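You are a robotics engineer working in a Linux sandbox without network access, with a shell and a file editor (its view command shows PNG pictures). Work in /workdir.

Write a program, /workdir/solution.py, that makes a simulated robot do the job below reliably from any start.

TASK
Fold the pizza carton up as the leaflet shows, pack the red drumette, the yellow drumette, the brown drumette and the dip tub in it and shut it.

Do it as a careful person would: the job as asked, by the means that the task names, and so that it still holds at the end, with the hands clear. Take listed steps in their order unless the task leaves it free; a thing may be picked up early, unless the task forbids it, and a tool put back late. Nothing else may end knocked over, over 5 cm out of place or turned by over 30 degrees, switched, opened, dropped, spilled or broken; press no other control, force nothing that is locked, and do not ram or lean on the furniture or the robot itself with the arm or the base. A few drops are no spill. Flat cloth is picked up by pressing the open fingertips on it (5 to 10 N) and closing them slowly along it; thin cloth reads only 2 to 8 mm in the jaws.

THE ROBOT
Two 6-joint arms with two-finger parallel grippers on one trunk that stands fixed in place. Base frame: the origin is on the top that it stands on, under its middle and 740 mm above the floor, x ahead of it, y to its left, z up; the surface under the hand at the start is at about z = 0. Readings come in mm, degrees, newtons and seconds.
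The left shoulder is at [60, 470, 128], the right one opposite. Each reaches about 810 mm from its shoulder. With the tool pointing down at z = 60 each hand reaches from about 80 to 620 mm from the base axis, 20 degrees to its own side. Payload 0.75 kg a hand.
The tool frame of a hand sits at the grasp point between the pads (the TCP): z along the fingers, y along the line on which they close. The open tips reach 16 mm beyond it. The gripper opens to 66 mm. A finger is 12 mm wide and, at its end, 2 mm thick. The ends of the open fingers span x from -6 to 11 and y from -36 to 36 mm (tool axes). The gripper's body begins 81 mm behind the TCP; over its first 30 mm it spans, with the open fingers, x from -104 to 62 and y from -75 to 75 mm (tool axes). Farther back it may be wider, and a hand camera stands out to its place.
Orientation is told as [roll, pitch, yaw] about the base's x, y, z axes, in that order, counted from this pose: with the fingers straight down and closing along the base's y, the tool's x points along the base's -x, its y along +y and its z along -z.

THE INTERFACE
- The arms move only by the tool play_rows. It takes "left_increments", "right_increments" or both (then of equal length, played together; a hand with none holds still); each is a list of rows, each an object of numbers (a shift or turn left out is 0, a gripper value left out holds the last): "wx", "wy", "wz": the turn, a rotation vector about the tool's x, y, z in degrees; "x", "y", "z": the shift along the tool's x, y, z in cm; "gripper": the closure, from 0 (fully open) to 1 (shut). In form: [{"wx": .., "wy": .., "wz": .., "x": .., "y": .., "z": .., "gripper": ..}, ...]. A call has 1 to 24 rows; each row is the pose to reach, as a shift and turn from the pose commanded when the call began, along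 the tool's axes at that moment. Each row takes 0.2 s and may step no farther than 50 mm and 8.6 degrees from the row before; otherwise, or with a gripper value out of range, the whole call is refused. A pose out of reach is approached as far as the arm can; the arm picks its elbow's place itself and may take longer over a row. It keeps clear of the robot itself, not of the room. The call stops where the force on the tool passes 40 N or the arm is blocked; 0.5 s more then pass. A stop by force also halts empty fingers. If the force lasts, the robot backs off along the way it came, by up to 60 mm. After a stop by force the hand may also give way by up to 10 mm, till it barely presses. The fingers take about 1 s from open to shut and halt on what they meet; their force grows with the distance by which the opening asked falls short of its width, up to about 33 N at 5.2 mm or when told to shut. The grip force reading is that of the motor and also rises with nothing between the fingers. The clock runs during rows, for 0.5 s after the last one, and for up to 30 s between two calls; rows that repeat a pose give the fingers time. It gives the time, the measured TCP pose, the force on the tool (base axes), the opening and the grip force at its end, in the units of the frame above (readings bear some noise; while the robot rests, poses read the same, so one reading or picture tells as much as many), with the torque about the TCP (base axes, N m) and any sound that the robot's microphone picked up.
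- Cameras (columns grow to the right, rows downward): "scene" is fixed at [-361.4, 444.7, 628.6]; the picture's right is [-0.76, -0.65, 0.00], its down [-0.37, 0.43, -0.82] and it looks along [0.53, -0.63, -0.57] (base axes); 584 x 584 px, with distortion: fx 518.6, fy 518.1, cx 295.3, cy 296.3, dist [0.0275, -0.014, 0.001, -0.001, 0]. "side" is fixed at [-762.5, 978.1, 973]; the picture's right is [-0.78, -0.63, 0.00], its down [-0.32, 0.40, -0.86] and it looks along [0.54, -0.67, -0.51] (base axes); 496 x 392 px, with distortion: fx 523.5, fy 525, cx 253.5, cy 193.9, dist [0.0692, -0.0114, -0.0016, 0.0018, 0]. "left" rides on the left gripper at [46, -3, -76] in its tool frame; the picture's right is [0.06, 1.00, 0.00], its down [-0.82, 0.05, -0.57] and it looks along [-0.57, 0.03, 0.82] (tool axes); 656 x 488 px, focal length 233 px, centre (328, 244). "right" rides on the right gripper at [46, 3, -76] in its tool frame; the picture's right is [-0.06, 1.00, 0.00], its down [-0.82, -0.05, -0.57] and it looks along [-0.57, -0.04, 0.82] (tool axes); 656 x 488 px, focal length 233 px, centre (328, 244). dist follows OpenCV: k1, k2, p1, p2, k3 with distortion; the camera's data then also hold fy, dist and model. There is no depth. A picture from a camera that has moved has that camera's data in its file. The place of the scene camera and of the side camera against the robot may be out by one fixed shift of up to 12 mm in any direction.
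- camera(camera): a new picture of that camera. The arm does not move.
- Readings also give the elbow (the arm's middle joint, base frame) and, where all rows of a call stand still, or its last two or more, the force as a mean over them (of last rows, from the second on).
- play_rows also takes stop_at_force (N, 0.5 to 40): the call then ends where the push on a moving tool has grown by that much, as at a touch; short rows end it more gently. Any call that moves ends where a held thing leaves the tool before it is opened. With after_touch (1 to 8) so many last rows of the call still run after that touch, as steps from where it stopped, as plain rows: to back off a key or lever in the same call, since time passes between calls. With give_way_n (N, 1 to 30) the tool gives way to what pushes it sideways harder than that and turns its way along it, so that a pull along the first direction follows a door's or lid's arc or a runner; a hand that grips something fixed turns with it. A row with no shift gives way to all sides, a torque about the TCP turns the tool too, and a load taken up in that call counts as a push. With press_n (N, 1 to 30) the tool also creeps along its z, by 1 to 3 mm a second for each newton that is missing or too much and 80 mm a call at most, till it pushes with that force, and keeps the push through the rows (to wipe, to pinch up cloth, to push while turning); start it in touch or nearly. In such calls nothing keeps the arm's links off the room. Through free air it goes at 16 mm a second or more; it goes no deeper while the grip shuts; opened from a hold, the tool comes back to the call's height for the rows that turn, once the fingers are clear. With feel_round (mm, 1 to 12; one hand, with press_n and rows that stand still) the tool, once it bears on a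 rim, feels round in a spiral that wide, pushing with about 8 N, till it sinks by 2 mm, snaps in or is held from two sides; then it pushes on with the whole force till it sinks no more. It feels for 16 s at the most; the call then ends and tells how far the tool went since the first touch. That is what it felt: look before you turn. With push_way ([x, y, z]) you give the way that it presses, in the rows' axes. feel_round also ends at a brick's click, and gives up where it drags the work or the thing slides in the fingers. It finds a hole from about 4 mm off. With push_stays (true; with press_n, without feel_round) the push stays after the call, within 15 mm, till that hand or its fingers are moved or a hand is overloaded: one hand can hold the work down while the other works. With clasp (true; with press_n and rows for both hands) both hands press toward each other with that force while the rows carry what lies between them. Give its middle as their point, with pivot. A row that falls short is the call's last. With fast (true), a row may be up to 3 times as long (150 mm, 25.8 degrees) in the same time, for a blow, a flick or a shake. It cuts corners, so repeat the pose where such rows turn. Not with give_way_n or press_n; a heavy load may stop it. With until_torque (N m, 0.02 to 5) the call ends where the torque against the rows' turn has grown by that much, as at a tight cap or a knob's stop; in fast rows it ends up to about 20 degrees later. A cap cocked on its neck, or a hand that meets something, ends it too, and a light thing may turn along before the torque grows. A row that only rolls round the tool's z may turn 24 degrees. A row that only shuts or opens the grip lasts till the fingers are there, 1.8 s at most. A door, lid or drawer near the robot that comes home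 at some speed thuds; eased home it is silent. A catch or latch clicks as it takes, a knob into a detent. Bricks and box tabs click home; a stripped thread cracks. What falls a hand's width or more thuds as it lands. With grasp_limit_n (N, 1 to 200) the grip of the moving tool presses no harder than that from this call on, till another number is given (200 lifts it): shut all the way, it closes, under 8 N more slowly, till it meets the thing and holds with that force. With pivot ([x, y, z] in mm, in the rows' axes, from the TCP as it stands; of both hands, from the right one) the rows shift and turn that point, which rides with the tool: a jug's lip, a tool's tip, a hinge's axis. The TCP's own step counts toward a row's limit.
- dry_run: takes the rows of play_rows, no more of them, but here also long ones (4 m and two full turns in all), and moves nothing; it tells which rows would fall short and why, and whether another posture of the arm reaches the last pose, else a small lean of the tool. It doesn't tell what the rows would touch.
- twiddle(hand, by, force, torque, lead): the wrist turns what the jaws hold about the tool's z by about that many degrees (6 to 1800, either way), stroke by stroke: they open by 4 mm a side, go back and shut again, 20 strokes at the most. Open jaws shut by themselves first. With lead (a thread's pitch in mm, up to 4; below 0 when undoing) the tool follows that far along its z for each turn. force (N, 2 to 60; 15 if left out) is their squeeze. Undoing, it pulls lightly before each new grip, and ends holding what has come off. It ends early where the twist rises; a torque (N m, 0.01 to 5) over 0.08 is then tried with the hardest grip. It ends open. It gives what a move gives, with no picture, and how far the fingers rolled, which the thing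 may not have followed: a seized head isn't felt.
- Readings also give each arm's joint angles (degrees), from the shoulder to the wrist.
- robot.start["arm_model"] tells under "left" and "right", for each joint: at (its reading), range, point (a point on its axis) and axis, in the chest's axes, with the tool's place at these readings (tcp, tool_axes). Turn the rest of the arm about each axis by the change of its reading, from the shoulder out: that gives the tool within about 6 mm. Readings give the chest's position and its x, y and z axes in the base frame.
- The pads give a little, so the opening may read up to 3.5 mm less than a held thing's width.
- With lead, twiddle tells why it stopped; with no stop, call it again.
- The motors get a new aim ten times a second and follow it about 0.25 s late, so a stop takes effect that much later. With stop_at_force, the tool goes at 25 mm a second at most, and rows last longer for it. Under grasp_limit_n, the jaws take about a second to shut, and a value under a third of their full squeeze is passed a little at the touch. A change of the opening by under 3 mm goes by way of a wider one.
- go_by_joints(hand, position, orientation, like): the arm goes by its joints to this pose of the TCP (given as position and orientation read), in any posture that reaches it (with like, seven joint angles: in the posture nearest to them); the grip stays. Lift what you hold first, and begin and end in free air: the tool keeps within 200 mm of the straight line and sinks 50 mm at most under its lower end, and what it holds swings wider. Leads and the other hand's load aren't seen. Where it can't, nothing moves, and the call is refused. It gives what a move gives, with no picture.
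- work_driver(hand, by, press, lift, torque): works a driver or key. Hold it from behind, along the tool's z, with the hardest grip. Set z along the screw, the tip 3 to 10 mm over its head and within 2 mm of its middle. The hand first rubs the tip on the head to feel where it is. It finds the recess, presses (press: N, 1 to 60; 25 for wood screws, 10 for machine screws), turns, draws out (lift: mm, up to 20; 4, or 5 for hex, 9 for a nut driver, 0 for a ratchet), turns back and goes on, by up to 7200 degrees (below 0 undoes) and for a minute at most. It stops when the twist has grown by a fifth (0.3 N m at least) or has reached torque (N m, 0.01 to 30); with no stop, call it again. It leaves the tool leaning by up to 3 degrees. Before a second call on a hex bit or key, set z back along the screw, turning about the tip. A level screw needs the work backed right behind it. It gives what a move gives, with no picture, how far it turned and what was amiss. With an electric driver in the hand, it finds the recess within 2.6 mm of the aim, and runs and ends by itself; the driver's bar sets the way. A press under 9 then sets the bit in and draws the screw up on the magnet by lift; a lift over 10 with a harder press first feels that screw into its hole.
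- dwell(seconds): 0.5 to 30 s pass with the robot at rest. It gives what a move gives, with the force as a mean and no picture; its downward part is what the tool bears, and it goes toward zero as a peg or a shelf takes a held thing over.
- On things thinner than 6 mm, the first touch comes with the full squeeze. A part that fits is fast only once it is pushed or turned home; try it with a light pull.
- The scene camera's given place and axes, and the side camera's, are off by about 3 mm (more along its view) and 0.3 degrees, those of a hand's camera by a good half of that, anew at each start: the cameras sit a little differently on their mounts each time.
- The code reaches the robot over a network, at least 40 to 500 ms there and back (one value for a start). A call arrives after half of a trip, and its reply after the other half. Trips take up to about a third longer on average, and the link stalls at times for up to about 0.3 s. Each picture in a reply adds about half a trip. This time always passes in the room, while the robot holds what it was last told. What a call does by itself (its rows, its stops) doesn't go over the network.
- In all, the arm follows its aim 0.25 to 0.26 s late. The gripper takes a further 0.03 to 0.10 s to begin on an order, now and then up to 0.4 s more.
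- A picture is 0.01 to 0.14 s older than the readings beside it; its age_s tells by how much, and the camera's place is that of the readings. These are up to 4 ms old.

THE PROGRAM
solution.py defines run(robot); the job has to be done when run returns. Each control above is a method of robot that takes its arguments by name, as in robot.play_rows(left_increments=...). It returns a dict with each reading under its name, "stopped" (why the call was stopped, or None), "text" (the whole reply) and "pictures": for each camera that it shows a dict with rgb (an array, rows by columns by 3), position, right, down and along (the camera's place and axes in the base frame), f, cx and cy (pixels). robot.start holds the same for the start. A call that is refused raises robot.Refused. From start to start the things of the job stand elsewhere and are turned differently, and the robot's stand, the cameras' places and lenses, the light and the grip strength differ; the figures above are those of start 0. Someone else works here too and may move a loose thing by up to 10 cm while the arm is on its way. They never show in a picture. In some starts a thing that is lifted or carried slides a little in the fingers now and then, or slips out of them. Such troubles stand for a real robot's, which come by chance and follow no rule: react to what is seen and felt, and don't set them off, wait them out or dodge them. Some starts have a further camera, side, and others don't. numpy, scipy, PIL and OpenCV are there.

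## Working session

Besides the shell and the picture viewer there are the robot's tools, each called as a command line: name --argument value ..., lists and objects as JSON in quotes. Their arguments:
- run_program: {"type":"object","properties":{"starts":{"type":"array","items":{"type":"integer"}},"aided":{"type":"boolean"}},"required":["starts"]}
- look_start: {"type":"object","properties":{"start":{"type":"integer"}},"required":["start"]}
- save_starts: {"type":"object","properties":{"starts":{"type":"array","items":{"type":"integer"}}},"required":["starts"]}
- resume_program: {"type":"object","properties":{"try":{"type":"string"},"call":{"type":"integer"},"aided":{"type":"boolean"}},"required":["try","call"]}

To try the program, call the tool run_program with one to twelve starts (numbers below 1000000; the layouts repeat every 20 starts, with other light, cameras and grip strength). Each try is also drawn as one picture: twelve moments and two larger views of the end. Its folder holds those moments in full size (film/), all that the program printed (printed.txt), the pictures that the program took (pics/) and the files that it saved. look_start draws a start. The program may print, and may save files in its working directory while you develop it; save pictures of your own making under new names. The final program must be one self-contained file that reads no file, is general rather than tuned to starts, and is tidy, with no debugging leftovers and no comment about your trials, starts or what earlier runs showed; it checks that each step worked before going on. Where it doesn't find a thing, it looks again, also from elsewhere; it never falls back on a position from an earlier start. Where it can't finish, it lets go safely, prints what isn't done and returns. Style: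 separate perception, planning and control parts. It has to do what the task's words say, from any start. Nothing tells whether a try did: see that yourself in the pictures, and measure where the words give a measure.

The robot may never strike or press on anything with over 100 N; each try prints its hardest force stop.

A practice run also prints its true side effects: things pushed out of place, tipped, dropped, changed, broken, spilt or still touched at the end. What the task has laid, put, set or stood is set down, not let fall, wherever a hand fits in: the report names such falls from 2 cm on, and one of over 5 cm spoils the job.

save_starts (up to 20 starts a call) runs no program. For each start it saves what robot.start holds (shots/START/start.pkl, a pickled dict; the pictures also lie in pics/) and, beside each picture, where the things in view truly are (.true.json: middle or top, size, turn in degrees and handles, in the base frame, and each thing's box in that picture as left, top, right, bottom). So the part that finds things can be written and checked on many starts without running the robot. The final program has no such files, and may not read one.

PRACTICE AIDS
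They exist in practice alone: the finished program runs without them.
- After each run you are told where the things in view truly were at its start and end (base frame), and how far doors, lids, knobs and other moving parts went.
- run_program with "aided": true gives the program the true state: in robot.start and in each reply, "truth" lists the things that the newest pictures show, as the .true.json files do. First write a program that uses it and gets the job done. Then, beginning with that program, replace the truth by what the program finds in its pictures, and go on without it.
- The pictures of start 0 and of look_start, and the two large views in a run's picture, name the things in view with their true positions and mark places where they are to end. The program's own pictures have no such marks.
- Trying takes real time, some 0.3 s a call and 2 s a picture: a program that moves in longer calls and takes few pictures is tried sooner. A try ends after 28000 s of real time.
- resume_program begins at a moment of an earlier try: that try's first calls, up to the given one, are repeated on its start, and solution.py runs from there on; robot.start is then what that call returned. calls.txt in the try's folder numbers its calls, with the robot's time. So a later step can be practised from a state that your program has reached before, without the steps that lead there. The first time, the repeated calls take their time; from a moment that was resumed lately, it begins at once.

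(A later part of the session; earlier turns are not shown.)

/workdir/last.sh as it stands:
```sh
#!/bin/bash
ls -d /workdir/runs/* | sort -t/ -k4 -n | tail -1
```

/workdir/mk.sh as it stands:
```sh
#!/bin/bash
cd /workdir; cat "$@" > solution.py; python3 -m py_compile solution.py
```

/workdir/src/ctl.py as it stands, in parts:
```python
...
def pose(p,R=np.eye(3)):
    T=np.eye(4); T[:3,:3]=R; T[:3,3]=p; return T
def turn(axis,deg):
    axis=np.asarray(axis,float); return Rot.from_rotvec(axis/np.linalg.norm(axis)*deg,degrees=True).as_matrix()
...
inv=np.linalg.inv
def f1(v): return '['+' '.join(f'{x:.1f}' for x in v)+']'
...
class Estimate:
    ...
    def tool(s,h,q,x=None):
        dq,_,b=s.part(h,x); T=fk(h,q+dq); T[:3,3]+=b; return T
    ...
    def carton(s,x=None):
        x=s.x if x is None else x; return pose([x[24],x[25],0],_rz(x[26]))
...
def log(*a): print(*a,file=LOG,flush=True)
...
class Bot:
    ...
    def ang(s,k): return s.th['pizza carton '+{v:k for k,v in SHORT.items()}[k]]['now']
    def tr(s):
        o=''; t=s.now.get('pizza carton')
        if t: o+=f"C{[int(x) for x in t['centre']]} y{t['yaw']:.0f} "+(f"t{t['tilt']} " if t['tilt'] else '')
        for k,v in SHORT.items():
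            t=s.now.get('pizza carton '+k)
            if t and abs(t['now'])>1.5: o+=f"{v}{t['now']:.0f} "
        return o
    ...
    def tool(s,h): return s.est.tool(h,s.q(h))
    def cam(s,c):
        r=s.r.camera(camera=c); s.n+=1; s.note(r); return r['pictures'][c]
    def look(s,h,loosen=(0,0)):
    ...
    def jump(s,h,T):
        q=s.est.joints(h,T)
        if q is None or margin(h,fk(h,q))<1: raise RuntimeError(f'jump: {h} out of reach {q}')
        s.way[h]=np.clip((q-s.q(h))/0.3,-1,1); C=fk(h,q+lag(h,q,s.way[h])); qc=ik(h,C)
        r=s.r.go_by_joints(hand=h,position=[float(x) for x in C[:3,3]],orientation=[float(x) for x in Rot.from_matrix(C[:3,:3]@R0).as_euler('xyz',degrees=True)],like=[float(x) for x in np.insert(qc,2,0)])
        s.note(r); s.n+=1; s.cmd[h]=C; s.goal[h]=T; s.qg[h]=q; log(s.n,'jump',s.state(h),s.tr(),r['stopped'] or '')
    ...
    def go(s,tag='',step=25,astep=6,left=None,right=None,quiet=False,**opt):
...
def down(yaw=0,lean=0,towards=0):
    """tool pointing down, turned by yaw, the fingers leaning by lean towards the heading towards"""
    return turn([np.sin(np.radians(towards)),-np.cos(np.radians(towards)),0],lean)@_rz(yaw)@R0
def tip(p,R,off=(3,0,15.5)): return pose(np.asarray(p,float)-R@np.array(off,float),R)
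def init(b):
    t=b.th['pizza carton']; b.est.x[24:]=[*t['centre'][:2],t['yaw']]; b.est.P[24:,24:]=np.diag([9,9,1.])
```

run_program --starts '[0]' --aided true

```text
start 0: the program ran to its end; ended at 45 s after 30 calls; force stops 0; side effects: none; picture: runs/016_start0/film.png
truly, at the start (base frame, mm): pizza carton middle [32.0, -186.0, 2.0], turned 175.0 degrees; red drumette middle [246.0, 200.0, 18.0], turned 30.0 degrees; pizza carton inside top [31.0, -188.0, 3.0], turned 175.0 degrees; yellow drumette middle [281.0, 148.0, 19.0], turned -148.0 degrees; brown drumette middle [315.0, 98.0, 18.0], turned 38.0 degrees; dip tub middle [302.0, -92.0, 17.0], turned 98.0 degrees; leaflet middle [476.0, -276.0, 133.0], turned -93.0 degrees; oblong dish middle [281.0, 149.0, 6.0], turned 34.0 degrees; pizza carton left side middle [147.0, -197.0, 2.0], turned to 0.0 degrees (shut 90.0, open 0.0); pizza carton left back ear middle [136.0, -307.0, 2.0], turned to 0.0 degrees (shut 90.0, open 0.0); pizza carton left front ear middle [157.0, -85.0, 2.0], turned to -0.0 degrees (shut 90.0, open 0.0); pizza carton inner wall middle [47.0, -22.0, 2.0], turned to -0.0 degrees (shut 90.0, open 0.0); pizza carton left lid wing middle [116.0, -414.0, 2.0], turned to 0.0 degrees (shut 90.0, open 0.0); pizza carton wall top middle [45.0, -48.0, 2.0], turned to -0.0 degrees (shut 90.0, open 0.0); pizza carton front wall middle [42.0, -76.0, 2.0], turned to -0.0 degrees (shut 90.0, open 0.0); pizza carton back wall middle [21.0, -296.0, 2.0], turned to -0.0 degrees (shut 90.0, open 0.0)
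truly, at the end (base frame, mm): pizza carton middle [36.0, -185.0, 2.0], turned 174.0 degrees; red drumette middle [246.0, 200.0, 18.0], turned 30.0 degrees; pizza carton inside top [36.0, -187.0, 3.0], turned 174.0 degrees; yellow drumette middle [281.0, 148.0, 19.0], turned -148.0 degrees; brown drumette middle [315.0, 98.0, 18.0], turned 38.0 degrees; dip tub middle [302.0, -92.0, 17.0], turned 98.0 degrees; pizza carton right side middle [-78.0, -172.0, 9.0], turned to 18.8 degrees (shut 90.0, open 0.0); pizza carton right back ear middle [-90.0, -282.0, 9.0], turned to 0.1 degrees (shut 90.0, open 0.0); pizza carton right front ear middle [-65.0, -61.0, 9.0], turned to -0.0 degrees (shut 90.0, open 0.0); pizza carton front wall middle [48.0, -75.0, 2.0], turned to 0.1 degrees (shut 90.0, open 0.0); pizza carton back wall middle [24.0, -295.0, 2.0], turned to 0.0 degrees (shut 90.0, open 0.0); pizza carton wall top middle [51.0, -48.0, 2.0], turned to -0.0 degrees (shut 90.0, open 0.0); pizza carton inner wall middle [54.0, -21.0, 2.0], turned to -0.0 degrees (shut 90.0, open 0.0); oblong dish middle [281.0, 149.0, 6.0], turned 34.0 degrees; pizza carton right lid wing middle [-93.0, -391.0, 2.0], turned to 0.0 degrees (shut 90.0, open 0.0); pizza carton left side middle [151.0, -198.0, 2.0], turned to 0.0 degrees (shut 90.0, open 0.0)
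truly, parts that move: pizza carton left side turns from 90 (shut) to 0 (open) degrees: 0 at the start, 0 to 0 on the way, 0 at the end; pizza carton left back ear turns from 90 (shut) to 0 (open) degrees: 0 at the start, 0 to 0 on the way, 0 at the end; pizza carton left front ear turns from 90 (shut) to 0 (open) degrees: -0 at the start, -0 to -0 on the way, -0 at the end; pizza carton inner wall turns from 90 (shut) to 0 (open) degrees: -0 at the start, -0 to -0 on the way, -0 at the end; pizza carton left lid wing turns from 90 (shut) to 0 (open) degrees: 0 at the start, 0 to 0 on the way, 0 at the end; pizza carton wall top turns from 90 (shut) to 0 (open) degrees: -0 at the start, -0 to -0 on the way, -0 at the end; pizza carton front wall turns from 90 (shut) to 0 (open) degrees: -0 at the start, -0 to 0.1 on the way, 0.1 at the end; pizza carton back wall turns from 90 (shut) to 0 (open) degrees: -0 at the start, -0 to 0.1 on the way, 0 at the end
```

```bash
cd /workdir; tail -n +6 $(./last.sh)/log.txt | cut -c1-200
```

```text
6 look right q0.47 n63 m1.9 d[1.1 0.2 0.7 -0.1 -0.1 -0.1] carton[28.5 -185.1 174.2] C[32, -186, 2] y175 
8 down R[115.8 -2.6 6.6] e[1.0 0.4 0.3] r[-0.3 -0.2 -0.2] F[0.2 -1.1 3.1] o66.1 g0.0 C[32, -186, 2] y175  
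9 press R[116.0 -2.9 5.1] e[1.2 0.1 -1.2] r[-0.8 0.0 -0.2] F[0.1 4.7 17.9] o66.1 g0.3 C[32, -186, 2] y175  
11 shut R[110.8 -4.1 7.1] e[-0.3 -1.1 -0.6] r[-0.7 -0.3 0.0] F[-0.4 0.6 6.8] o54.8 g8.3 C[31, -185, 2] y174  
12 roll-17 R[110.5 -4.2 8.7] e[1.2 -1.2 -1.1] r[-1.0 -0.0 -0.0] F[1.3 5.1 20.7] o54.5 g8.0 C[31, -185, 2] y174 RS4  
13 roll-14 R[109.9 -4.3 10.5] e[1.3 -1.3 -0.9] r[-0.9 -0.5 -0.1] F[1.2 3.4 17.3] o54.1 g7.4 C[31, -185, 2] y174 RS8  
14 roll-11 R[109.3 -4.4 12.1] e[1.3 -1.4 -1.0] r[-1.0 -0.3 -0.1] F[0.9 2.6 17.9] o54.3 g7.1 C[31, -185, 2] y174 RS11  
15 roll-8 R[108.9 -4.3 13.5] e[1.3 -1.3 -1.1] r[-1.0 -0.0 -0.2] F[0.4 2.6 17.6] o53.9 g6.7 C[31, -185, 2] y174 RS15  
16 roll-4 R[108.1 -4.4 15.9] e[1.6 -1.4 -0.7] r[-1.0 -0.2 -0.2] F[0.2 4.0 18.6] o54.0 g5.2 C[31, -184, 2] y174 RS20  
17 roll0 R[106.6 -4.7 18.0] e[1.1 -1.7 -0.5] r[-1.1 -0.4 -0.3] F[0.2 1.8 17.0] o53.4 g4.6 C[31, -184, 2] y174 RS25  
18 roll4 R[105.5 -4.8 19.8] e[1.4 -1.8 -0.6] r[-1.3 -0.4 -0.2] F[-0.5 3.6 17.4] o53.4 g5.2 C[31, -184, 2] y174 RS29  
19 roll8 R[104.0 -4.8 21.6] e[1.3 -1.8 -0.5] r[-1.1 -0.4 -0.4] F[-1.7 2.4 18.2] o53.1 g3.9 C[31, -184, 2] y174 RS33  
20 roll12 R[102.6 -5.1 23.4] e[1.4 -2.1 -0.3] r[-1.2 -0.7 -0.4] F[-1.6 4.2 15.6] o53.0 g6.0 C[31, -184, 2] y174 RS37  
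21 roll16 R[100.8 -5.8 25.0] e[1.1 -2.8 -0.3] r[-1.1 -0.5 -0.5] F[-2.0 2.0 17.8] o52.4 g4.6 C[31, -184, 2] y174 RS42  
23 roll8 R[104.4 -5.9 22.1] e[2.1 -2.9 0.1] r[-1.0 -1.0 -0.2] F[-2.9 6.6 17.7] o53.6 g7.6 C[31, -184, 2] y174 RS32  
24 roll0 R[107.8 -5.7 18.1] e[2.5 -2.7 -0.4] r[-1.3 -0.8 -0.2] F[-2.1 4.4 14.3] o54.3 g8.3 C[31, -183, 2] y174 RS22  
25 roll0 R[107.8 -5.7 18.1] e[2.1 -2.7 -0.4] r[-1.3 -0.8 -0.2] F[-2.4 6.6 16.5] o54.3 g8.2 C[31, -183, 2] y174 RS22  
27 open R[108.1 -5.8 18.3] e[2.4 -2.8 -0.2] r[-1.3 -0.7 -0.1] F[0.7 -1.6 1.4] o65.9 g0.0 C[36, -185, 2] y174 RS19  
28 up R[105.0 -0.6 77.4] e[-0.7 2.4 -11.1] r[-0.1 0.0 0.1] F[-0.8 -0.1 -3.8] o66.0 g0.0 C[36, -185, 2] y174 RS19  
29 wait R[105.5 -1.7 79.6] e[-0.2 1.3 -8.9] r[-0.3 -0.1 -0.0] F[2.2 -0.9 -1.9] o66.0 g0.1 C[36, -185, 2] y174 RS19  
C[36, -185, 2] y174 RS19 
```

```bash
cd /workdir; cat > exp/e8.py <<'E'
def run(robot):
    b=Bot(robot); init(b); C=b.est.carton()
    for p,R in (((0,20,130),down(200,15,0)),((20,20,100),down(130,10,-90)),((60,30,90),down(270,15,90))):
        b.jump('right',C@pose(p,R)); b.look('right')
    yaw,lim,press,d=270,6,15,13
    C=b.est.carton()
    def P(phi,z=3,w=66,x=91.5-d):
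        R=turn([0,-1,0],phi)@down(yaw); sg=-np.sign(R[0,1])
        return C@tip([x,0,z],R,(3,sg*w/2,15.5))
    dn=lambda: [float(v) for v in b.goal['right'][:3,:3].T@[0,0,-1]]
    b.go('above',right=[(P(-20,45),66)],quiet=True)
    b.go('down',right=[(P(-20,3),66,8)])
    b.go('press',right=[(None,)]*5,press_n=press,push_way=dn())
    b.cam('right')
    b.go('shut',right=[(P(-20,3,56),56)],step=2)
    b.go('roll',right=[(P(12,3,54),53)],astep=3,press_n=press,push_way=dn())
    for a,w in ((9,47),(6,41),(3,35),(0,29),(0,23),(0,17),(0,12),(0,7),(0,13),(0,19),(0,25),(0,31),(0,37),(0,44),(0,66)):
        r=b.go(f'roll{a} w{w}',right=[(P(a,3,w),w),(None,)],astep=2,step=2,press_n=press,push_way=dn())
    T=b.goal['right'].copy(); T[2,3]+=70
    b.go('up',right=[(T,66)])
    b.jump('right',P(0,90)); C=b.est.carton()
    def G(th,r=25):
        R=turn([0,-1,0],th-90); return C@pose(np.array([91.5,0,1.5])+R@[0,0,r],R@down(yaw))
    th=b.ang('RS')
    b.go('pre',right=[(G(th,80),40),(G(th),40)])
    b.go('grip',right=[(None,0)]*3,grasp_limit_n=15)
    for to in (100,120,135):
        b.go(f'to{to}',right=[(G(a),0) for a in np.arange(th+5,to+.1,5)]+[(G(to),0)])
        b.go('back',right=[(G(a),0) for a in np.arange(to-5,to-25.1,-5)])
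        b.go('open',right=[(None,40)]*5); th=to-25
        b.go('grip',right=[(None,0)]*3,quiet=True)
    b.go('open',right=[(None,40)]*5)
    b.go('out',right=[(G(th,90),40)])
    b.go('wait',right=[(None,)]*24)
    b.cam('scene'); log(b.tr())
E
./mk.sh src/kin.py src/vis0.py src/vis1.py src/ctl.py exp/e8.py
```

```text
(no output)
```

run_program --starts '[0]' --aided true

```text
start 0: the program ran to its end; ended at 93 s after 47 calls; force stops 0; side effects: none; picture: runs/017_start0/film.png
truly, at the start (base frame, mm): pizza carton middle [32.0, -186.0, 2.0], turned 175.0 degrees; red drumette middle [246.0, 200.0, 18.0], turned 30.0 degrees; pizza carton inside top [31.0, -188.0, 3.0], turned 175.0 degrees; yellow drumette middle [281.0, 148.0, 19.0], turned -148.0 degrees; brown drumette middle [315.0, 98.0, 18.0], turned 38.0 degrees; dip tub middle [302.0, -92.0, 17.0], turned 98.0 degrees; leaflet middle [476.0, -276.0, 133.0], turned -93.0 degrees; oblong dish middle [281.0, 149.0, 6.0], turned 34.0 degrees; pizza carton left side middle [147.0, -197.0, 2.0], turned to 0.0 degrees (shut 90.0, open 0.0); pizza carton left back ear middle [136.0, -307.0, 2.0], turned to 0.0 degrees (shut 90.0, open 0.0); pizza carton left front ear middle [157.0, -85.0, 2.0], turned to -0.0 degrees (shut 90.0, open 0.0); pizza carton inner wall middle [47.0, -22.0, 2.0], turned to -0.0 degrees (shut 90.0, open 0.0); pizza carton left lid wing middle [116.0, -414.0, 2.0], turned to 0.0 degrees (shut 90.0, open 0.0); pizza carton wall top middle [45.0, -48.0, 2.0], turned to -0.0 degrees (shut 90.0, open 0.0); pizza carton front wall middle [42.0, -76.0, 2.0], turned to -0.0 degrees (shut 90.0, open 0.0); pizza carton back wall middle [21.0, -296.0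, 2.0], turned to -0.0 degrees (shut 90.0, open 0.0)
truly, at the end (base frame, mm): pizza carton middle [71.0, -194.0, 2.0], turned 172.0 degrees; red drumette middle [246.0, 200.0, 18.0], turned 30.0 degrees; pizza carton inside top [71.0, -196.0, 3.0], turned 172.0 degrees; yellow drumette middle [281.0, 148.0, 19.0], turned -148.0 degrees; brown drumette middle [315.0, 98.0, 18.0], turned 38.0 degrees; dip tub middle [302.0, -92.0, 17.0], turned 98.0 degrees; pizza carton right side middle [-43.0, -179.0, 4.0], turned to 6.3 degrees (shut 90.0, open 0.0); pizza carton right front ear middle [-28.0, -68.0, 4.0], turned to 0.1 degrees (shut 90.0, open 0.0); pizza carton right back ear middle [-58.0, -288.0, 4.0], turned to 0.1 degrees (shut 90.0, open 0.0); pizza carton front wall middle [86.0, -84.0, 2.0], turned to 0.5 degrees (shut 90.0, open 0.0); pizza carton back wall middle [56.0, -304.0, 2.0], turned to 0.0 degrees (shut 90.0, open 0.0); pizza carton wall top middle [89.0, -57.0, 2.0], turned to -0.2 degrees (shut 90.0, open 0.0); pizza carton inner wall middle [93.0, -31.0, 2.0], turned to -0.1 degrees (shut 90.0, open 0.0); oblong dish middle [281.0, 149.0, 6.0], turned 34.0 degrees; pizza carton left side middle [186.0, -210.0, 2.0], turned to 0.1 degrees (shut 90.0, open 0.0); pizza carton right lid wing middle [-63.0, -398.0, 2.0], turned to 0.3 degrees (shut 90.0, open 0.0)
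truly, parts that move: pizza carton left side turns from 90 (shut) to 0 (open) degrees: 0 at the start, 0 to 0.1 on the way, 0.1 at the end; pizza carton left back ear turns from 90 (shut) to 0 (open) degrees: 0 at the start, 0 to 0 on the way, 0 at the end; pizza carton left front ear turns from 90 (shut) to 0 (open) degrees: -0 at the start, -0 to -0 on the way, -0 at the end; pizza carton inner wall turns from 90 (shut) to 0 (open) degrees: -0 at the start, -0.1 to -0 on the way, -0.1 at the end; pizza carton left lid wing turns from 90 (shut) to 0 (open) degrees: 0 at the start, 0 to 0 on the way, 0 at the end; pizza carton wall top turns from 90 (shut) to 0 (open) degrees: -0 at the start, -0.2 to -0 on the way, -0.2 at the end; pizza carton front wall turns from 90 (shut) to 0 (open) degrees: -0 at the start, -0 to 1.1 on the way, 0.5 at the end; pizza carton back wall turns from 90 (shut) to 0 (open) degrees: -0 at the start, -0 to 0.6 on the way, 0 at the end
```

```bash
cd /workdir; tail -n +6 $(./last.sh)/log.txt | cut -c1-200
```

```text
6 look right q0.47 n63 m1.7 d[1.1 0.1 0.6 -0.1 -0.1 -0.1] carton[28.5 -185.1 174.3] C[32, -186, 2] y175 
8 down R[115.6 -2.3 6.9] e[0.8 0.7 0.6] r[-0.4 -0.3 -0.1] F[0.2 -1.1 3.1] o66.1 g0.0 C[32, -186, 2] y175  
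9 press R[115.9 -2.5 5.1] e[1.1 0.5 -1.2] r[-0.7 -0.1 -0.2] F[0.1 4.6 16.6] o66.1 g0.3 C[32, -186, 2] y175  
11 shut R[112.7 -3.5 6.7] e[2.6 -0.5 -1.3] r[-0.9 -0.2 0.1] F[3.8 -0.1 8.4] o56.5 g0.8 C[30, -185, 2] y175  
12 roll R[104.6 -4.3 23.8] e[2.9 -1.3 0.1] r[-1.2 -0.6 -0.7] F[-1.3 6.6 24.1] o56.8 g8.3 C[30, -184, 2] y175 RS28  
13 roll9 w47 R[106.1 -4.9 22.0] e[6.8 -1.9 0.0] r[-1.2 -1.1 -0.2] F[1.9 6.8 16.8] o48.7 g6.9 C[35, -185, 2] y174 RS20  
14 roll6 w41 R[105.5 -5.6 21.0] e[8.3 -2.6 0.4] r[-1.2 -1.3 -0.4] F[2.3 3.3 15.3] o44.5 g9.9 C[39, -186, 2] y174 RS17  
15 roll3 w35 R[102.9 -6.4 20.6] e[7.7 -3.4 1.2] r[-1.4 -1.4 -0.4] F[2.8 2.5 13.6] o40.4 g19.9 C[44, -186, 2] y173 RS15  
16 roll0 w29 R[101.4 -6.8 20.4] e[8.4 -3.8 1.9] r[-1.6 -1.2 -0.1] F[3.5 4.3 15.7] o36.0 g21.3 C[49, -188, 2] y173 RS13  
17 roll0 w23 R[97.2 -7.5 22.0] e[7.2 -4.5 3.5] r[-1.8 -1.4 0.5] F[8.0 -4.2 15.4] o30.4 g25.3 C[56, -188, 2] y173 RS15  
18 roll0 w17 R[95.5 -7.9 22.9] e[8.5 -4.9 4.4] r[-1.9 -1.4 0.3] F[8.0 -2.6 14.4] o27.0 g32.7 C[58, -188, 2] y172 RS16  
19 roll0 w12 R[93.6 -7.7 23.8] e[9.1 -4.7 5.3] r[-2.3 -1.5 0.5] F[8.1 -2.6 14.0] o26.1 g31.7 C[61, -188, 2] y173 RS16  
20 roll0 w7 R[90.9 -7.9 23.8] e[8.9 -4.9 5.3] r[-2.5 -1.5 0.4] F[8.9 -3.0 17.0] o25.8 g30.9 C[64, -188, 2] y173 RS16  
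21 roll0 w13 R[91.0 -8.0 23.6] e[6.0 -5.0 5.1] r[-2.3 -1.1 0.5] F[1.3 3.2 14.2] o25.8 g30.3 C[64, -188, 2] y173 RS16  
22 roll0 w19 R[91.1 -8.0 23.4] e[3.1 -5.0 4.9] r[-2.3 -0.9 0.5] F[-2.0 3.3 19.1] o25.8 g30.3 C[64, -188, 2] y173 RS16  
23 roll0 w25 R[91.3 -6.3 18.0] e[0.3 -3.3 -0.5] r[-1.1 -0.4 0.2] F[-4.4 5.8 18.2] o25.7 g1.2 C[65, -189, 5] y173 t2 RS2  
24 roll0 w31 R[94.2 -6.3 17.9] e[0.2 -3.3 -0.6] r[-1.1 -0.6 0.1] F[-6.4 5.3 17.2] o31.1 g1.5 C[65, -189, 5] y173 t2 RS2  
25 roll0 w37 R[97.6 -6.2 17.9] e[0.6 -3.2 -0.6] r[-1.2 -0.2 0.0] F[-4.7 4.8 18.3] o37.6 g2.5 C[65, -189, 5] y173 t2 RS2  
26 roll0 w44 R[100.6 -6.3 18.1] e[0.1 -3.3 -0.4] r[-1.3 -0.5 0.0] F[-5.5 5.3 17.0] o44.5 g2.0 C[65, -189, 5] y173 t2 RS2  
27 roll0 w66 R[111.2 -6.3 17.9] e[-0.3 -3.3 -0.6] r[-1.3 -0.6 0.0] F[-5.9 5.9 18.5] o65.9 g0.1 C[65, -189, 5] y173 t2 RS2  
28 up R[111.7 -0.2 75.8] e[0.2 2.8 -12.7] r[0.0 0.3 0.3] F[-1.2 1.4 -3.5] o65.9 g0.1 C[65, -192, 2] y173 RS7  
29 jump  R[111.2 -2.8 103.8] e[-0.3 0.2 -1.7] r[0.0 0.2 0.3] F[0.4 0.0 -2.2] o65.9 g0.0 C[65, -192, 2] y173 RS7  
30 pre R[128.7 0.9 6.1] e[12.4 0.9 1.7] r[-1.0 -1.8 1.8] F[27.0 -7.0 -5.7] o40.6 g3.7 C[65, -192, 2] y173 RS7  
31 grip R[130.4 2.4 0.1] e[14.0 2.4 -4.3] r[-0.5 -3.3 2.3] F[24.5 -3.6 -21.9] o13.6 g13.5 C[65, -192, 2] y173 RS7  
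32 to100 R[87.8 -0.3 26.1] e[0.6 -0.3 -0.0] r[0.2 0.3 0.5] F[2.4 -4.4 -1.7] o0.0 g26.1 C[69, -192, 2] y173 RS7  
33 back R[97.5 0.4 25.5] e[-0.5 0.4 -0.2] r[0.0 -0.1 -0.3] F[-2.7 3.1 0.4] o0.0 g26.0 C[69, -192, 2] y173 RS7  
34 open R[97.5 0.4 25.5] e[-0.5 0.4 -0.2] r[0.0 0.0 -0.3] F[-0.1 -0.8 0.6] o40.2 g0.1 C[69, -192, 2] y173 RS7  
36 to120 R[78.9 -1.1 23.7] e[-0.1 -1.1 0.5] r[-0.4 0.2 0.2] F[-0.3 -0.4 1.9] o0.2 g0.1 C[69, -192, 2] y173 RS7  
37 back R[89.7 0.2 26.7] e[0.4 0.2 0.3] r[0.0 -0.3 -0.1] F[-1.5 3.7 -1.0] o0.2 g0.0 C[69, -192, 2] y173 RS6  
38 open R[89.5 0.2 26.7] e[0.1 0.2 0.3] r[-0.1 -0.1 0.0] F[-0.0 -0.8 0.0] o40.2 g0.1 C[69, -192, 2] y173 RS6  
40 to135 R[74.1 -1.1 20.0] e[0.3 -1.1 0.8] r[-0.2 -0.0 -0.3] F[0.3 0.1 1.5] o0.0 g24.0 C[69, -192, 2] y173 RS6  
41 back R[81.9 0.4 24.2] e[-1.0 0.4 -0.8] r[0.2 -0.1 -0.2] F[-0.2 0.2 -2.1] o0.0 g24.7 C[69, -193, 2] y173 RS6  
42 open R[82.3 -1.7 26.5] e[-0.7 -1.7 1.5] r[-0.6 -0.0 -0.1] F[0.4 -0.2 -2.3] o40.0 g0.1 C[71, -194, 2] y172 RS6  
44 open R[83.7 -3.0 27.5] e[0.8 -3.0 2.5] r[-1.0 -0.3 0.1] F[0.2 -1.3 -1.8] o40.0 g0.1 C[71, -194, 2] y172 RS6  
45 out R[60.8 0.2 85.0] e[0.1 0.2 -1.1] r[0.1 -0.3 -0.2] F[-0.6 0.6 -2.2] o40.0 g0.0 C[71, -194, 2] y172 RS6  
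46 wait R[60.6 -1.2 87.2] e[-0.2 -1.2 1.1] r[-0.2 -0.2 -0.2] F[0.8 -0.5 -3.2] o40.0 g0.1 C[71, -194, 2] y172 RS6  
C[71, -194, 2] y172 RS6 
```

```bash
cd /workdir; python3 - <<'E'
s=open('exp/e8.py').read()
a=s.index("    b.go('shut'"); b=s.index("    T=b.goal['right'].copy()")
s=s[:a]+'''    b.go('shut',right=[(P(-20,3,58),0)]*2,grasp_limit_n=6,step=2)
    b.go('roll',right=[(P(8,3,54),0)],astep=3,press_n=press,push_way=dn())
    b.go('roll',right=[(P(32,3,50),0)],astep=3,press_n=press,push_way=dn())
    b.go('open',right=[(P(32,3,60),60)]*2,step=2,grasp_limit_n=200)
    b.go('back',right=[(P(-22,3,60),60)],astep=5,press_n=press,push_way=dn())
    for a,w in ((-22,48),(-22,43),(-22,38),(-22,33),(-22,28),(-22,23),(-22,18),(-22,12),(-22,18),(-22,23),(-22,28),(-22,33),(-22,45)):
        r=b.go(f'roll{a} w{w}',right=[(P(a,3,w),w),(None,)],astep=2,step=2,press_n=press,push_way=dn())
'''+s[b:]
s=s.replace("    th=b.ang('RS')\n","    th=b.ang('RS')\n    if th<35: return\n    th=max(th,55)\n")
open('exp/e8.py','w').write(s)
E
./mk.sh src/kin.py src/vis0.py src/vis1.py src/ctl.py exp/e8.py
```

```text
(no output)
```

run_program --starts '[0]' --aided true

```text
start 0: the program ran to its end; ended at 46 s after 30 calls; force stops 0; side effects: none; picture: runs/018_start0/film.png
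truly, at the start (base frame, mm): pizza carton middle [32.0, -186.0, 2.0], turned 175.0 degrees; red drumette middle [246.0, 200.0, 18.0], turned 30.0 degrees; pizza carton inside top [31.0, -188.0, 3.0], turned 175.0 degrees; yellow drumette middle [281.0, 148.0, 19.0], turned -148.0 degrees; brown drumette middle [315.0, 98.0, 18.0], turned 38.0 degrees; dip tub middle [302.0, -92.0, 17.0], turned 98.0 degrees; leaflet middle [476.0, -276.0, 133.0], turned -93.0 degrees; oblong dish middle [281.0, 149.0, 6.0], turned 34.0 degrees; pizza carton left side middle [147.0, -197.0, 2.0], turned to 0.0 degrees (shut 90.0, open 0.0); pizza carton left back ear middle [136.0, -307.0, 2.0], turned to 0.0 degrees (shut 90.0, open 0.0); pizza carton left front ear middle [157.0, -85.0, 2.0], turned to -0.0 degrees (shut 90.0, open 0.0); pizza carton inner wall middle [47.0, -22.0, 2.0], turned to -0.0 degrees (shut 90.0, open 0.0); pizza carton left lid wing middle [116.0, -414.0, 2.0], turned to 0.0 degrees (shut 90.0, open 0.0); pizza carton wall top middle [45.0, -48.0, 2.0], turned to -0.0 degrees (shut 90.0, open 0.0); pizza carton front wall middle [42.0, -76.0, 2.0], turned to -0.0 degrees (shut 90.0, open 0.0); pizza carton back wall middle [21.0, -296.0, 2.0], turned to -0.0 degrees (shut 90.0, open 0.0)
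truly, at the end (base frame, mm): pizza carton middle [47.0, -187.0, 2.0], turned 174.0 degrees; red drumette middle [246.0, 200.0, 18.0], turned 30.0 degrees; pizza carton inside top [46.0, -189.0, 3.0], turned 174.0 degrees; yellow drumette middle [281.0, 148.0, 19.0], turned -148.0 degrees; brown drumette middle [315.0, 98.0, 18.0], turned 38.0 degrees; dip tub middle [302.0, -92.0, 17.0], turned 98.0 degrees; pizza carton right side middle [-66.0, -175.0, 11.0], turned to 23.1 degrees (shut 90.0, open 0.0); pizza carton right front ear middle [-55.0, -64.0, 11.0], turned to 0.0 degrees (shut 90.0, open 0.0); pizza carton right back ear middle [-78.0, -285.0, 11.0], turned to 0.1 degrees (shut 90.0, open 0.0); pizza carton front wall middle [58.0, -77.0, 2.0], turned to 0.1 degrees (shut 90.0, open 0.0); pizza carton back wall middle [35.0, -297.0, 2.0], turned to -0.0 degrees (shut 90.0, open 0.0); pizza carton wall top middle [61.0, -50.0, 2.0], turned to 0.0 degrees (shut 90.0, open 0.0); oblong dish middle [281.0, 149.0, 6.0], turned 34.0 degrees; pizza carton inner wall middle [64.0, -23.0, 2.0], turned to 0.0 degrees (shut 90.0, open 0.0); pizza carton right lid wing middle [-81.0, -394.0, 2.0], turned to 0.0 degrees (shut 90.0, open 0.0); pizza carton left side middle [162.0, -199.0, 2.0], turned to 0.0 degrees (shut 90.0, open 0.0)
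truly, parts that move: pizza carton left side turns from 90 (shut) to 0 (open) degrees: 0 at the start, 0 to 0 on the way, 0 at the end; pizza carton left back ear turns from 90 (shut) to 0 (open) degrees: 0 at the start, 0 to 0 on the way, 0 at the end; pizza carton left front ear turns from 90 (shut) to 0 (open) degrees: -0 at the start, -0 to -0 on the way, -0 at the end; pizza carton inner wall turns from 90 (shut) to 0 (open) degrees: -0 at the start, -0 to -0 on the way, 0 at the end; pizza carton left lid wing turns from 90 (shut) to 0 (open) degrees: 0 at the start, 0 to 0 on the way, 0 at the end; pizza carton wall top turns from 90 (shut) to 0 (open) degrees: -0 at the start, -0 to -0 on the way, 0 at the end; pizza carton front wall turns from 90 (shut) to 0 (open) degrees: -0 at the start, -0 to 0.2 on the way, 0.1 at the end; pizza carton back wall turns from 90 (shut) to 0 (open) degrees: -0 at the start, -0 to 0.3 on the way, -0 at the end
```

```bash
cd /workdir; tail -n +8 $(./last.sh)/log.txt | cut -c1-200
```

```text
9 press R[116.2 -3.0 4.8] e[1.3 -0.0 -1.5] r[-0.4 0.1 -0.1] F[1.6 3.4 20.6] o66.1 g0.3 C[32, -186, 2] y175  
11 shut R[110.9 -4.4 6.9] e[-0.1 -1.4 -0.8] r[-0.6 -0.2 0.2] F[1.6 -1.6 8.5] o54.9 g7.9 C[31, -184, 2] y174  
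12 roll R[103.9 -5.0 21.5] e[0.8 -2.0 -0.6] r[-1.0 -0.2 -0.4] F[-1.7 4.8 21.5] o53.6 g4.3 C[31, -184, 2] y174 RS33  
13 roll R[92.8 -6.0 29.5] e[1.3 -3.0 0.1] r[-1.0 -0.7 0.0] F[-2.3 4.1 19.4] o49.7 g4.0 C[31, -183, 2] y174 RS59  
14 open R[99.3 -5.3 32.1] e[3.6 -2.3 0.0] r[-0.8 -1.3 -0.5] F[1.9 1.2 8.0] o59.1 g0.0 C[39, -186, 2] y174 RS27  
15 back R[117.3 -5.2 5.3] e[5.1 -2.2 -0.8] r[-1.5 -1.3 0.5] F[3.6 2.4 16.6] o59.9 g0.1 C[39, -185, 2] y174 RS25  
16 roll-22 w48 R[111.4 -5.2 7.3] e[4.8 -2.2 -1.1] r[-1.6 -1.1 0.5] F[8.9 -0.0 15.5] o48.0 g0.4 C[40, -185, 2] y174 RS25  
17 roll-22 w43 R[107.7 -5.7 8.2] e[3.5 -2.7 -1.1] r[-1.8 -1.1 0.4] F[7.3 -1.2 17.3] o43.8 g1.1 C[41, -185, 2] y174 RS25  
18 roll-22 w38 R[105.2 -5.5 9.1] e[3.3 -2.5 -1.2] r[-1.9 -1.0 0.6] F[6.5 -0.0 17.2] o38.0 g1.9 C[41, -185, 2] y174 RS25  
19 roll-22 w33 R[105.1 -5.6 9.2] e[5.5 -2.6 -2.0] r[-1.7 -1.3 0.7] F[8.9 -0.0 17.2] o38.0 g15.6 C[41, -185, 2] y174 RS25  
20 roll-22 w28 R[105.5 -5.5 9.5] e[8.2 -2.5 -2.6] r[-1.8 -1.7 1.3] F[14.2 0.7 16.5] o36.7 g28.9 C[40, -184, 2] y174 RS25  
21 roll-22 w23 R[105.4 -5.3 9.8] e[10.4 -2.3 -3.3] r[-1.9 -1.9 1.6] F[15.1 -2.3 13.4] o36.4 g27.0 C[40, -184, 2] y174 RS25  
22 roll-22 w18 R[105.5 -5.2 10.0] e[12.8 -2.2 -4.0] r[-2.1 -2.2 1.8] F[20.0 -3.6 11.4] o35.9 g33.0 C[40, -185, 2] y174 RS25  
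23 roll-22 w12 R[105.5 -5.1 10.1] e[15.7 -2.1 -5.1] r[-2.1 -2.2 2.0] F[22.8 -5.6 8.7] o35.3 g33.2 C[39, -185, 2] y174 RS24  
24 roll-22 w18 R[105.8 -5.1 10.2] e[13.1 -2.1 -3.8] r[-2.0 -2.2 2.0] F[13.2 3.5 17.7] o35.1 g33.5 C[39, -185, 2] y174 RS24  
25 roll-22 w23 R[106.4 -5.5 10.2] e[11.4 -2.5 -2.9] r[-1.8 -1.9 2.0] F[9.1 5.2 17.9] o34.6 g33.3 C[38, -184, 2] y174 RS24  
26 roll-22 w28 R[106.9 -5.5 10.1] e[9.6 -2.5 -2.0] r[-1.4 -1.6 1.8] F[6.0 3.1 17.8] o33.8 g18.3 C[38, -185, 2] y174 RS23  
27 roll-22 w33 R[107.0 -5.7 10.2] e[7.4 -2.7 -1.0] r[-1.2 -1.4 1.4] F[2.2 4.6 17.8] o33.7 g4.2 C[38, -185, 2] y174 RS23  
28 roll-22 w45 R[105.3 -5.2 7.6] e[0.1 -2.2 -1.3] r[-1.2 -0.6 0.5] F[-0.5 2.0 12.6] o45.1 g1.8 C[44, -186, 2] y174 RS23  
29 up R[104.1 -1.8 69.0] e[-1.0 1.2 -10.0] r[-0.0 0.0 0.4] F[-1.0 0.8 -2.2] o65.7 g0.0 C[47, -187, 2] y174 RS23  
30 jump  R[111.2 -3.2 104.8] e[-0.3 -0.2 -0.7] r[0.1 0.1 0.3] F[2.1 -5.0 -0.4] o65.7 g0.0 C[47, -187, 2] y174 RS23  
```

```bash
cd /workdir
cat > exp/e7.py <<'E'
def run(robot):
    b=Bot(robot); init(b); C=b.est.carton()
    for p,R in (((0,20,130),down(200,15,0)),((-40,0,90),down(130,10,-90)),((-60,30,90),down(290,15,90))):
        b.jump('right',C@pose(p,R)); b.look('right')
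    for yaw,lim,press,d in ((270,2,18,12),(270,4,18,12),(270,6,20,12),(270,10,24,12)):
        C=b.est.carton(); log('---',lim,press)
        def P(phi,z=3,w=66,x=-91.5+d):
            R=turn([0,1,0],phi)@down(yaw); sg=np.sign(R[0,1])
            return C@tip([x,0,z],R,(3,sg*w/2,15.5))
        dn=lambda: [float(v) for v in b.goal['right'][:3,:3].T@[0,0,-1]]
        b.go('above',right=[(P(-4,15),66)],quiet=True)
        b.go('down',right=[(P(-4,3),66,4)],quiet=True)
        b.go('press',right=[(None,)]*5,press_n=press,push_way=dn(),quiet=True)
        b.go('shut',right=[(None,0)]*2,grasp_limit_n=lim,press_n=press,push_way=dn(),quiet=True)
        top=0
        for a in (-4,-3,-2,-1,0,1,2,3,4,5,6,8,10,12,15,18,22,26):
            r=b.go(f'roll{a}',right=[(P(a),0)],astep=1,press_n=press,push_way=dn(),quiet=True)
            T=inv(C)@b.tool('right'); log(a,f"roll {np.degrees(np.arcsin(-T[0,2])):.1f} z{T[2,3]:.1f} LS {b.ang('LS')} o{r['right_opening']} g{r['right_gripper_force']} Fz{r['right_wrist_force'][2]}",r['stopped'] or '')
            if b.ang('LS')<top-1 or r['right_opening']<45: break
            top=max(top,b.ang('LS'))
        T=b.goal['right'].copy(); T[2,3]+=50
        b.go('up',right=[(T,66)],quiet=True)
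        b.jump('right',P(0,70)); b.look('right',(10,5))
E
./mk.sh src/kin.py src/vis0.py src/vis1.py src/ctl.py exp/e7.py
```

```text
(no output)
```

run_program --starts '[17]' --aided true

```text
start 17: the program ran to its end; ended at 99 s after 68 calls; force stops 0; side effects: none; picture: runs/019_start17/film.png
truly, at the start (base frame, mm): pizza carton middle [142.0, -191.0, 2.0], turned -159.0 degrees; red drumette middle [309.0, 193.0, 18.0], turned -4.0 degrees; pizza carton inside top [143.0, -193.0, 3.0], turned -159.0 degrees; yellow drumette middle [309.0, 130.0, 19.0], turned 178.0 degrees; brown drumette middle [310.0, 70.0, 18.0], turned 4.0 degrees; dip tub middle [354.0, -98.0, 17.0], turned -83.0 degrees; leaflet middle [525.0, -262.0, 133.0], turned -99.0 degrees; oblong dish middle [310.0, 131.0, 6.0], turned 0.0 degrees; pizza carton left back ear middle [289.0, -254.0, 2.0], turned to 0.0 degrees (shut 90.0, open 0.0); pizza carton left side middle [251.0, -150.0, 2.0], turned to 0.0 degrees (shut 90.0, open 0.0); pizza carton left lid wing middle [319.0, -359.0, 2.0], turned to 0.0 degrees (shut 90.0, open 0.0); pizza carton left front ear middle [211.0, -45.0, 2.0], turned to -0.0 degrees (shut 90.0, open 0.0); pizza carton back wall middle [181.0, -295.0, 2.0], turned to -0.0 degrees (shut 90.0, open 0.0); pizza carton lid middle [219.0, -394.0, 2.0], turned to 0.0 degrees (shut 90.0, open 0.0); pizza carton inner wall middle [84.0, -37.0, 2.0], turned to 0.0 degrees (shut 90.0, open 0.0); pizza carton wall top middle [94.0, -62.0, 2.0], turned to -0.0 degrees (shut 90.0, open 0.0)
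truly, at the end (base frame, mm): pizza carton middle [155.0, -174.0, 2.0], turned -159.0 degrees; red drumette middle [309.0, 193.0, 18.0], turned -4.0 degrees; pizza carton inside top [155.0, -176.0, 3.0], turned -159.0 degrees; yellow drumette middle [309.0, 130.0, 19.0], turned 178.0 degrees; brown drumette middle [310.0, 70.0, 18.0], turned 4.0 degrees; dip tub middle [354.0, -98.0, 17.0], turned -83.0 degrees; pizza carton left side middle [263.0, -133.0, 2.0], turned to 0.3 degrees (shut 90.0, open 0.0); pizza carton left back ear middle [302.0, -235.0, 2.0], turned to 0.2 degrees (shut 90.0, open 0.0); pizza carton left front ear middle [222.0, -28.0, 2.0], turned to 0.0 degrees (shut 90.0, open 0.0); pizza carton back wall middle [194.0, -277.0, 2.0], turned to 0.0 degrees (shut 90.0, open 0.0); pizza carton front wall middle [115.0, -71.0, 2.0], turned to -0.0 degrees (shut 90.0, open 0.0); pizza carton wall top middle [105.0, -45.0, 2.0], turned to -0.0 degrees (shut 90.0, open 0.0); oblong dish middle [310.0, 131.0, 6.0], turned 0.0 degrees; pizza carton inner wall middle [96.0, -20.0, 2.0], turned to -0.0 degrees (shut 90.0, open 0.0); pizza carton left lid wing middle [332.0, -341.0, 2.0], turned to 0.0 degrees (shut 90.0, open 0.0); pizza carton right side middle [47.0, -215.0, 2.0], turned to 0.0 degrees (shut 90.0, open 0.0)
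truly, parts that move: pizza carton left back ear turns from 90 (shut) to 0 (open) degrees: 0 at the start, 0 to 0.2 on the way, 0.2 at the end; pizza carton left side turns from 90 (shut) to 0 (open) degrees: 0 at the start, 0 to 15.6 on the way, 0.3 at the end; pizza carton left lid wing turns from 90 (shut) to 0 (open) degrees: 0 at the start, 0 to 0 on the way, 0 at the end; pizza carton left front ear turns from 90 (shut) to 0 (open) degrees: -0 at the start, -0 to -0 on the way, 0 at the end; pizza carton back wall turns from 90 (shut) to 0 (open) degrees: -0 at the start, -0 to 0.2 on the way, 0 at the end; pizza carton lid turns from 90 (shut) to 0 (open) degrees: 0 at the start, 0 to 0 on the way, 0 at the end; pizza carton inner wall turns from 90 (shut) to 0 (open) degrees: 0 at the start, 0 to 0 on the way, -0 at the end; pizza carton wall top turns from 90 (shut) to 0 (open) degrees: -0 at the start, -0 to -0 on the way, -0 at the end
```

```bash
cd /workdir; tail -n +7 $(./last.sh)/log.txt | grep -v 'jump\|look' | cut -c1-200
```

```text
--- 2 18
-4 roll -3.0 z16.3 LS 0.0 o52.4 g1.9 Fz16.3 
-3 roll -1.8 z17.0 LS 0.9 o46.8 g4.3 Fz10.2 
-2 roll -0.6 z17.2 LS 0.1 o45.9 g2.0 Fz21.3 
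-1 roll 0.5 z17.7 LS 0.1 o45.9 g2.0 Fz20.6 
0 roll 1.6 z18.1 LS 0.1 o45.5 g1.6 Fz19.0 
16 roll1 R[-114.6 -4.8 18.7] e[-2.4 -1.8 -0.3] r[-1.0 0.8 0.4] F[5.6 1.8 5.2] o39.5 g0.2 C[143, -190, 2] y-159  {'stopped': 'stopped in row 1 (right hand): the held thing left the tool; the commanded 
1 roll 1.8 z18.7 LS 0.1 o39.5 g0.2 Fz5.2 stopped in row 1 (right hand): the held thing left the tool; the commanded pose is now the measured one
--- 4 18
-4 roll -3.0 z16.4 LS 0.0 o49.0 g3.1 Fz16.5 
-3 roll -1.9 z17.0 LS 1.2 o49.0 g3.0 Fz11.6 
-2 roll -0.7 z17.4 LS 1.9 o49.0 g3.0 Fz18.5 
-1 roll 0.2 z17.8 LS 1.9 o49.0 g3.2 Fz18.9 
0 roll 1.2 z18.4 LS 1.7 o49.0 g3.4 Fz20.7 
1 roll 2.5 z18.8 LS 1.4 o38.1 g2.3 Fz20.3 
--- 6 20
-4 roll -2.9 z16.4 LS 1.3 o51.7 g6.3 Fz18.2 
-3 roll -1.9 z16.9 LS 2.4 o51.6 g5.9 Fz11.4 
-2 roll -0.6 z17.4 LS 3.7 o51.6 g6.4 Fz21.5 
-1 roll 0.2 z17.7 LS 4.6 o51.6 g5.7 Fz21.4 
0 roll 1.5 z18.4 LS 5.8 o51.6 g6.0 Fz21.4 
1 roll 2.6 z18.9 LS 6.8 o51.4 g5.0 Fz20.6 
2 roll 3.5 z19.3 LS 7.4 o51.4 g5.5 Fz21.3 
3 roll 4.6 z20.0 LS 0.5 o46.6 g0.5 Fz15.6 
--- 10 24
-4 roll -2.9 z16.1 LS 0.5 o50.7 g7.7 Fz23.9 
-3 roll -1.7 z16.8 LS 1.8 o50.7 g7.3 Fz13.3 
-2 roll -0.6 z17.2 LS 2.9 o50.7 g7.7 Fz25.7 
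-1 roll 0.9 z18.0 LS 4.6 o50.9 g10.0 Fz23.9 
0 roll 1.5 z18.2 LS 5.2 o50.9 g9.6 Fz25.9 
1 roll 2.8 z18.7 LS 6.5 o50.8 g9.1 Fz25.8 
2 roll 3.4 z19.0 LS 7.2 o50.8 g8.9 Fz25.7 
3 roll 4.7 z19.6 LS 8.6 o50.4 g8.7 Fz24.7 
4 roll 5.7 z19.9 LS 9.5 o50.4 g8.9 Fz24.5 
5 roll 6.6 z20.6 LS 10.5 o50.4 g8.4 Fz27.1 
6 roll 7.7 z21.1 LS 11.7 o50.5 g7.9 Fz24.5 
8 roll 9.5 z21.6 LS 13.6 o50.2 g8.0 Fz25.6 
10 roll 11.8 z22.6 LS 15.6 o50.4 g7.5 Fz24.4 
12 roll 13.7 z21.7 LS 0.3 o33.6 g0.8 Fz15.2 
```

```bash
cd /workdir
cat > exp/e9.py <<'E'
def run(robot):
    b=Bot(robot); init(b); C=b.est.carton()
    for p,R in (((0,20,130),down(200,15,0)),((-40,0,90),down(130,10,-90)),((-60,30,90),down(290,15,90))):
        b.jump('right',C@pose(p,R)); b.look('right')
    yaw,lim,press,d=270,13,24,14
    C=b.est.carton()
    def P(phi,w=66,z=3,x=-91.5+d):
        R=turn([0,1,0],phi)@down(yaw); sg=np.sign(R[0,1])
        return C@tip([x,0,z],R,(3,sg*w/2,15.5))
    dn=lambda: [float(v) for v in b.goal['right'][:3,:3].T@[0,0,-1]]
    def go(tag,ways,press=press,**k):
        r=b.go(tag,right=ways,press_n=press,push_way=dn(),quiet=True,**k)
        T=inv(C)@b.tool('right'); log(tag,f"roll {np.degrees(np.arcsin(-T[0,2])):.1f} p{f1(T[:3,3])} {b.tr()} o{r['right_opening']} g{r['right_gripper_force']} Fz{r['right_wrist_force'][2]}")
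        return r['right_opening']
    b.go('above',right=[(P(-3,66,15),66)],quiet=True)
    b.go('down',right=[(P(-3),66,4)],quiet=True)
    go('press',[(None,)]*5)
    go('near',[(P(-3,61),61)]*2)
    w=go('shut',[(None,0)],grasp_limit_n=lim)
    for a in (10,20,30,40): w=go('roll',[(P(a,w-1),0)],astep=2.5)
    go('hold',[(None,)]*15)
    go('open',[(P(40,w+4),w+4),(P(15,62),62),(P(-2,62),62)],press=12,astep=5)
    w=go('shut',[(P(-2,57),0)],grasp_limit_n=10,press=20)
    for a in (20,45): w=go('roll',[(P(a,w-3),0)],astep=4,press=20)
    go('hold',[(None,)]*15)
    go('open',[(P(45,w+4),w+4),(P(15,60),60),(P(-2,60),60)],press=12,astep=5)
    for w in (45,38,31,24,17,10): go(f'w{w}',[(P(-2,w),w),(None,)],press=20,step=2,grasp_limit_n=200)
    go('hold',[(None,)]*15)
    go('open',[(P(-2,60),60)],press=12,step=4)
    go('hold',[(None,)]*15)
    T=b.goal['right'].copy(); T[2,3]+=70
    b.go('up',right=[(T,66)])
    b.jump('right',P(0,66,90)); b.cam('right'); log(b.tr())
E
./mk.sh src/kin.py src/vis0.py src/vis1.py src/ctl.py exp/e9.py
```

```text
(no output)
```

run_program --starts '[17]' --aided true

```text
start 17: the program ran to its end; ended at 67 s after 34 calls; force stops 0; side effects: none; picture: runs/020_start17/film.png
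truly, at the start (base frame, mm): pizza carton middle [142.0, -191.0, 2.0], turned -159.0 degrees; red drumette middle [309.0, 193.0, 18.0], turned -4.0 degrees; pizza carton inside top [143.0, -193.0, 3.0], turned -159.0 degrees; yellow drumette middle [309.0, 130.0, 19.0], turned 178.0 degrees; brown drumette middle [310.0, 70.0, 18.0], turned 4.0 degrees; dip tub middle [354.0, -98.0, 17.0], turned -83.0 degrees; leaflet middle [525.0, -262.0, 133.0], turned -99.0 degrees; oblong dish middle [310.0, 131.0, 6.0], turned 0.0 degrees; pizza carton left back ear middle [289.0, -254.0, 2.0], turned to 0.0 degrees (shut 90.0, open 0.0); pizza carton left side middle [251.0, -150.0, 2.0], turned to 0.0 degrees (shut 90.0, open 0.0); pizza carton left lid wing middle [319.0, -359.0, 2.0], turned to 0.0 degrees (shut 90.0, open 0.0); pizza carton left front ear middle [211.0, -45.0, 2.0], turned to -0.0 degrees (shut 90.0, open 0.0); pizza carton back wall middle [181.0, -295.0, 2.0], turned to -0.0 degrees (shut 90.0, open 0.0); pizza carton lid middle [219.0, -394.0, 2.0], turned to 0.0 degrees (shut 90.0, open 0.0); pizza carton inner wall middle [84.0, -37.0, 2.0], turned to 0.0 degrees (shut 90.0, open 0.0); pizza carton wall top middle [94.0, -62.0, 2.0], turned to -0.0 degrees (shut 90.0, open 0.0)
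truly, at the end (base frame, mm): pizza carton middle [161.0, -178.0, 2.0], turned -160.0 degrees; red drumette middle [309.0, 193.0, 18.0], turned -4.0 degrees; pizza carton inside top [161.0, -179.0, 3.0], turned -160.0 degrees; yellow drumette middle [309.0, 130.0, 19.0], turned 178.0 degrees; brown drumette middle [310.0, 70.0, 18.0], turned 4.0 degrees; dip tub middle [354.0, -98.0, 17.0], turned -83.0 degrees; pizza carton left side middle [270.0, -139.0, 2.0], turned to -0.0 degrees (shut 90.0, open 0.0); pizza carton left back ear middle [307.0, -242.0, 2.0], turned to 0.7 degrees (shut 90.0, open 0.0); pizza carton left front ear middle [232.0, -33.0, 2.0], turned to 0.5 degrees (shut 90.0, open 0.0); pizza carton back wall middle [198.0, -282.0, 2.0], turned to 0.0 degrees (shut 90.0, open 0.0); pizza carton front wall middle [124.0, -73.0, 2.0], turned to 0.1 degrees (shut 90.0, open 0.0); pizza carton wall top middle [114.0, -47.0, 2.0], turned to -0.0 degrees (shut 90.0, open 0.0); oblong dish middle [310.0, 131.0, 6.0], turned 0.0 degrees; pizza carton inner wall middle [105.0, -22.0, 2.0], turned to -0.0 degrees (shut 90.0, open 0.0); pizza carton right side middle [52.0, -216.0, 2.0], turned to 0.5 degrees (shut 90.0, open 0.0); pizza carton left lid wing middle [334.0, -349.0, 2.0], turned to 0.4 degrees (shut 90.0, open 0.0)
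truly, parts that move: pizza carton left back ear turns from 90 (shut) to 0 (open) degrees: 0 at the start, 0 to 0.7 on the way, 0.7 at the end; pizza carton left side turns from 90 (shut) to 0 (open) degrees: 0 at the start, 0 to 0.5 on the way, -0 at the end; pizza carton left lid wing turns from 90 (shut) to 0 (open) degrees: 0 at the start, 0 to 0.4 on the way, 0.4 at the end; pizza carton left front ear turns from 90 (shut) to 0 (open) degrees: -0 at the start, -0 to 0.5 on the way, 0.5 at the end; pizza carton back wall turns from 90 (shut) to 0 (open) degrees: -0 at the start, -0 to 0.1 on the way, 0 at the end; pizza carton lid turns from 90 (shut) to 0 (open) degrees: 0 at the start, 0 to 0 on the way, 0 at the end; pizza carton inner wall turns from 90 (shut) to 0 (open) degrees: 0 at the start, 0 to 0 on the way, -0 at the end; pizza carton wall top turns from 90 (shut) to 0 (open) degrees: -0 at the start, -0.1 to -0 on the way, -0 at the end
```

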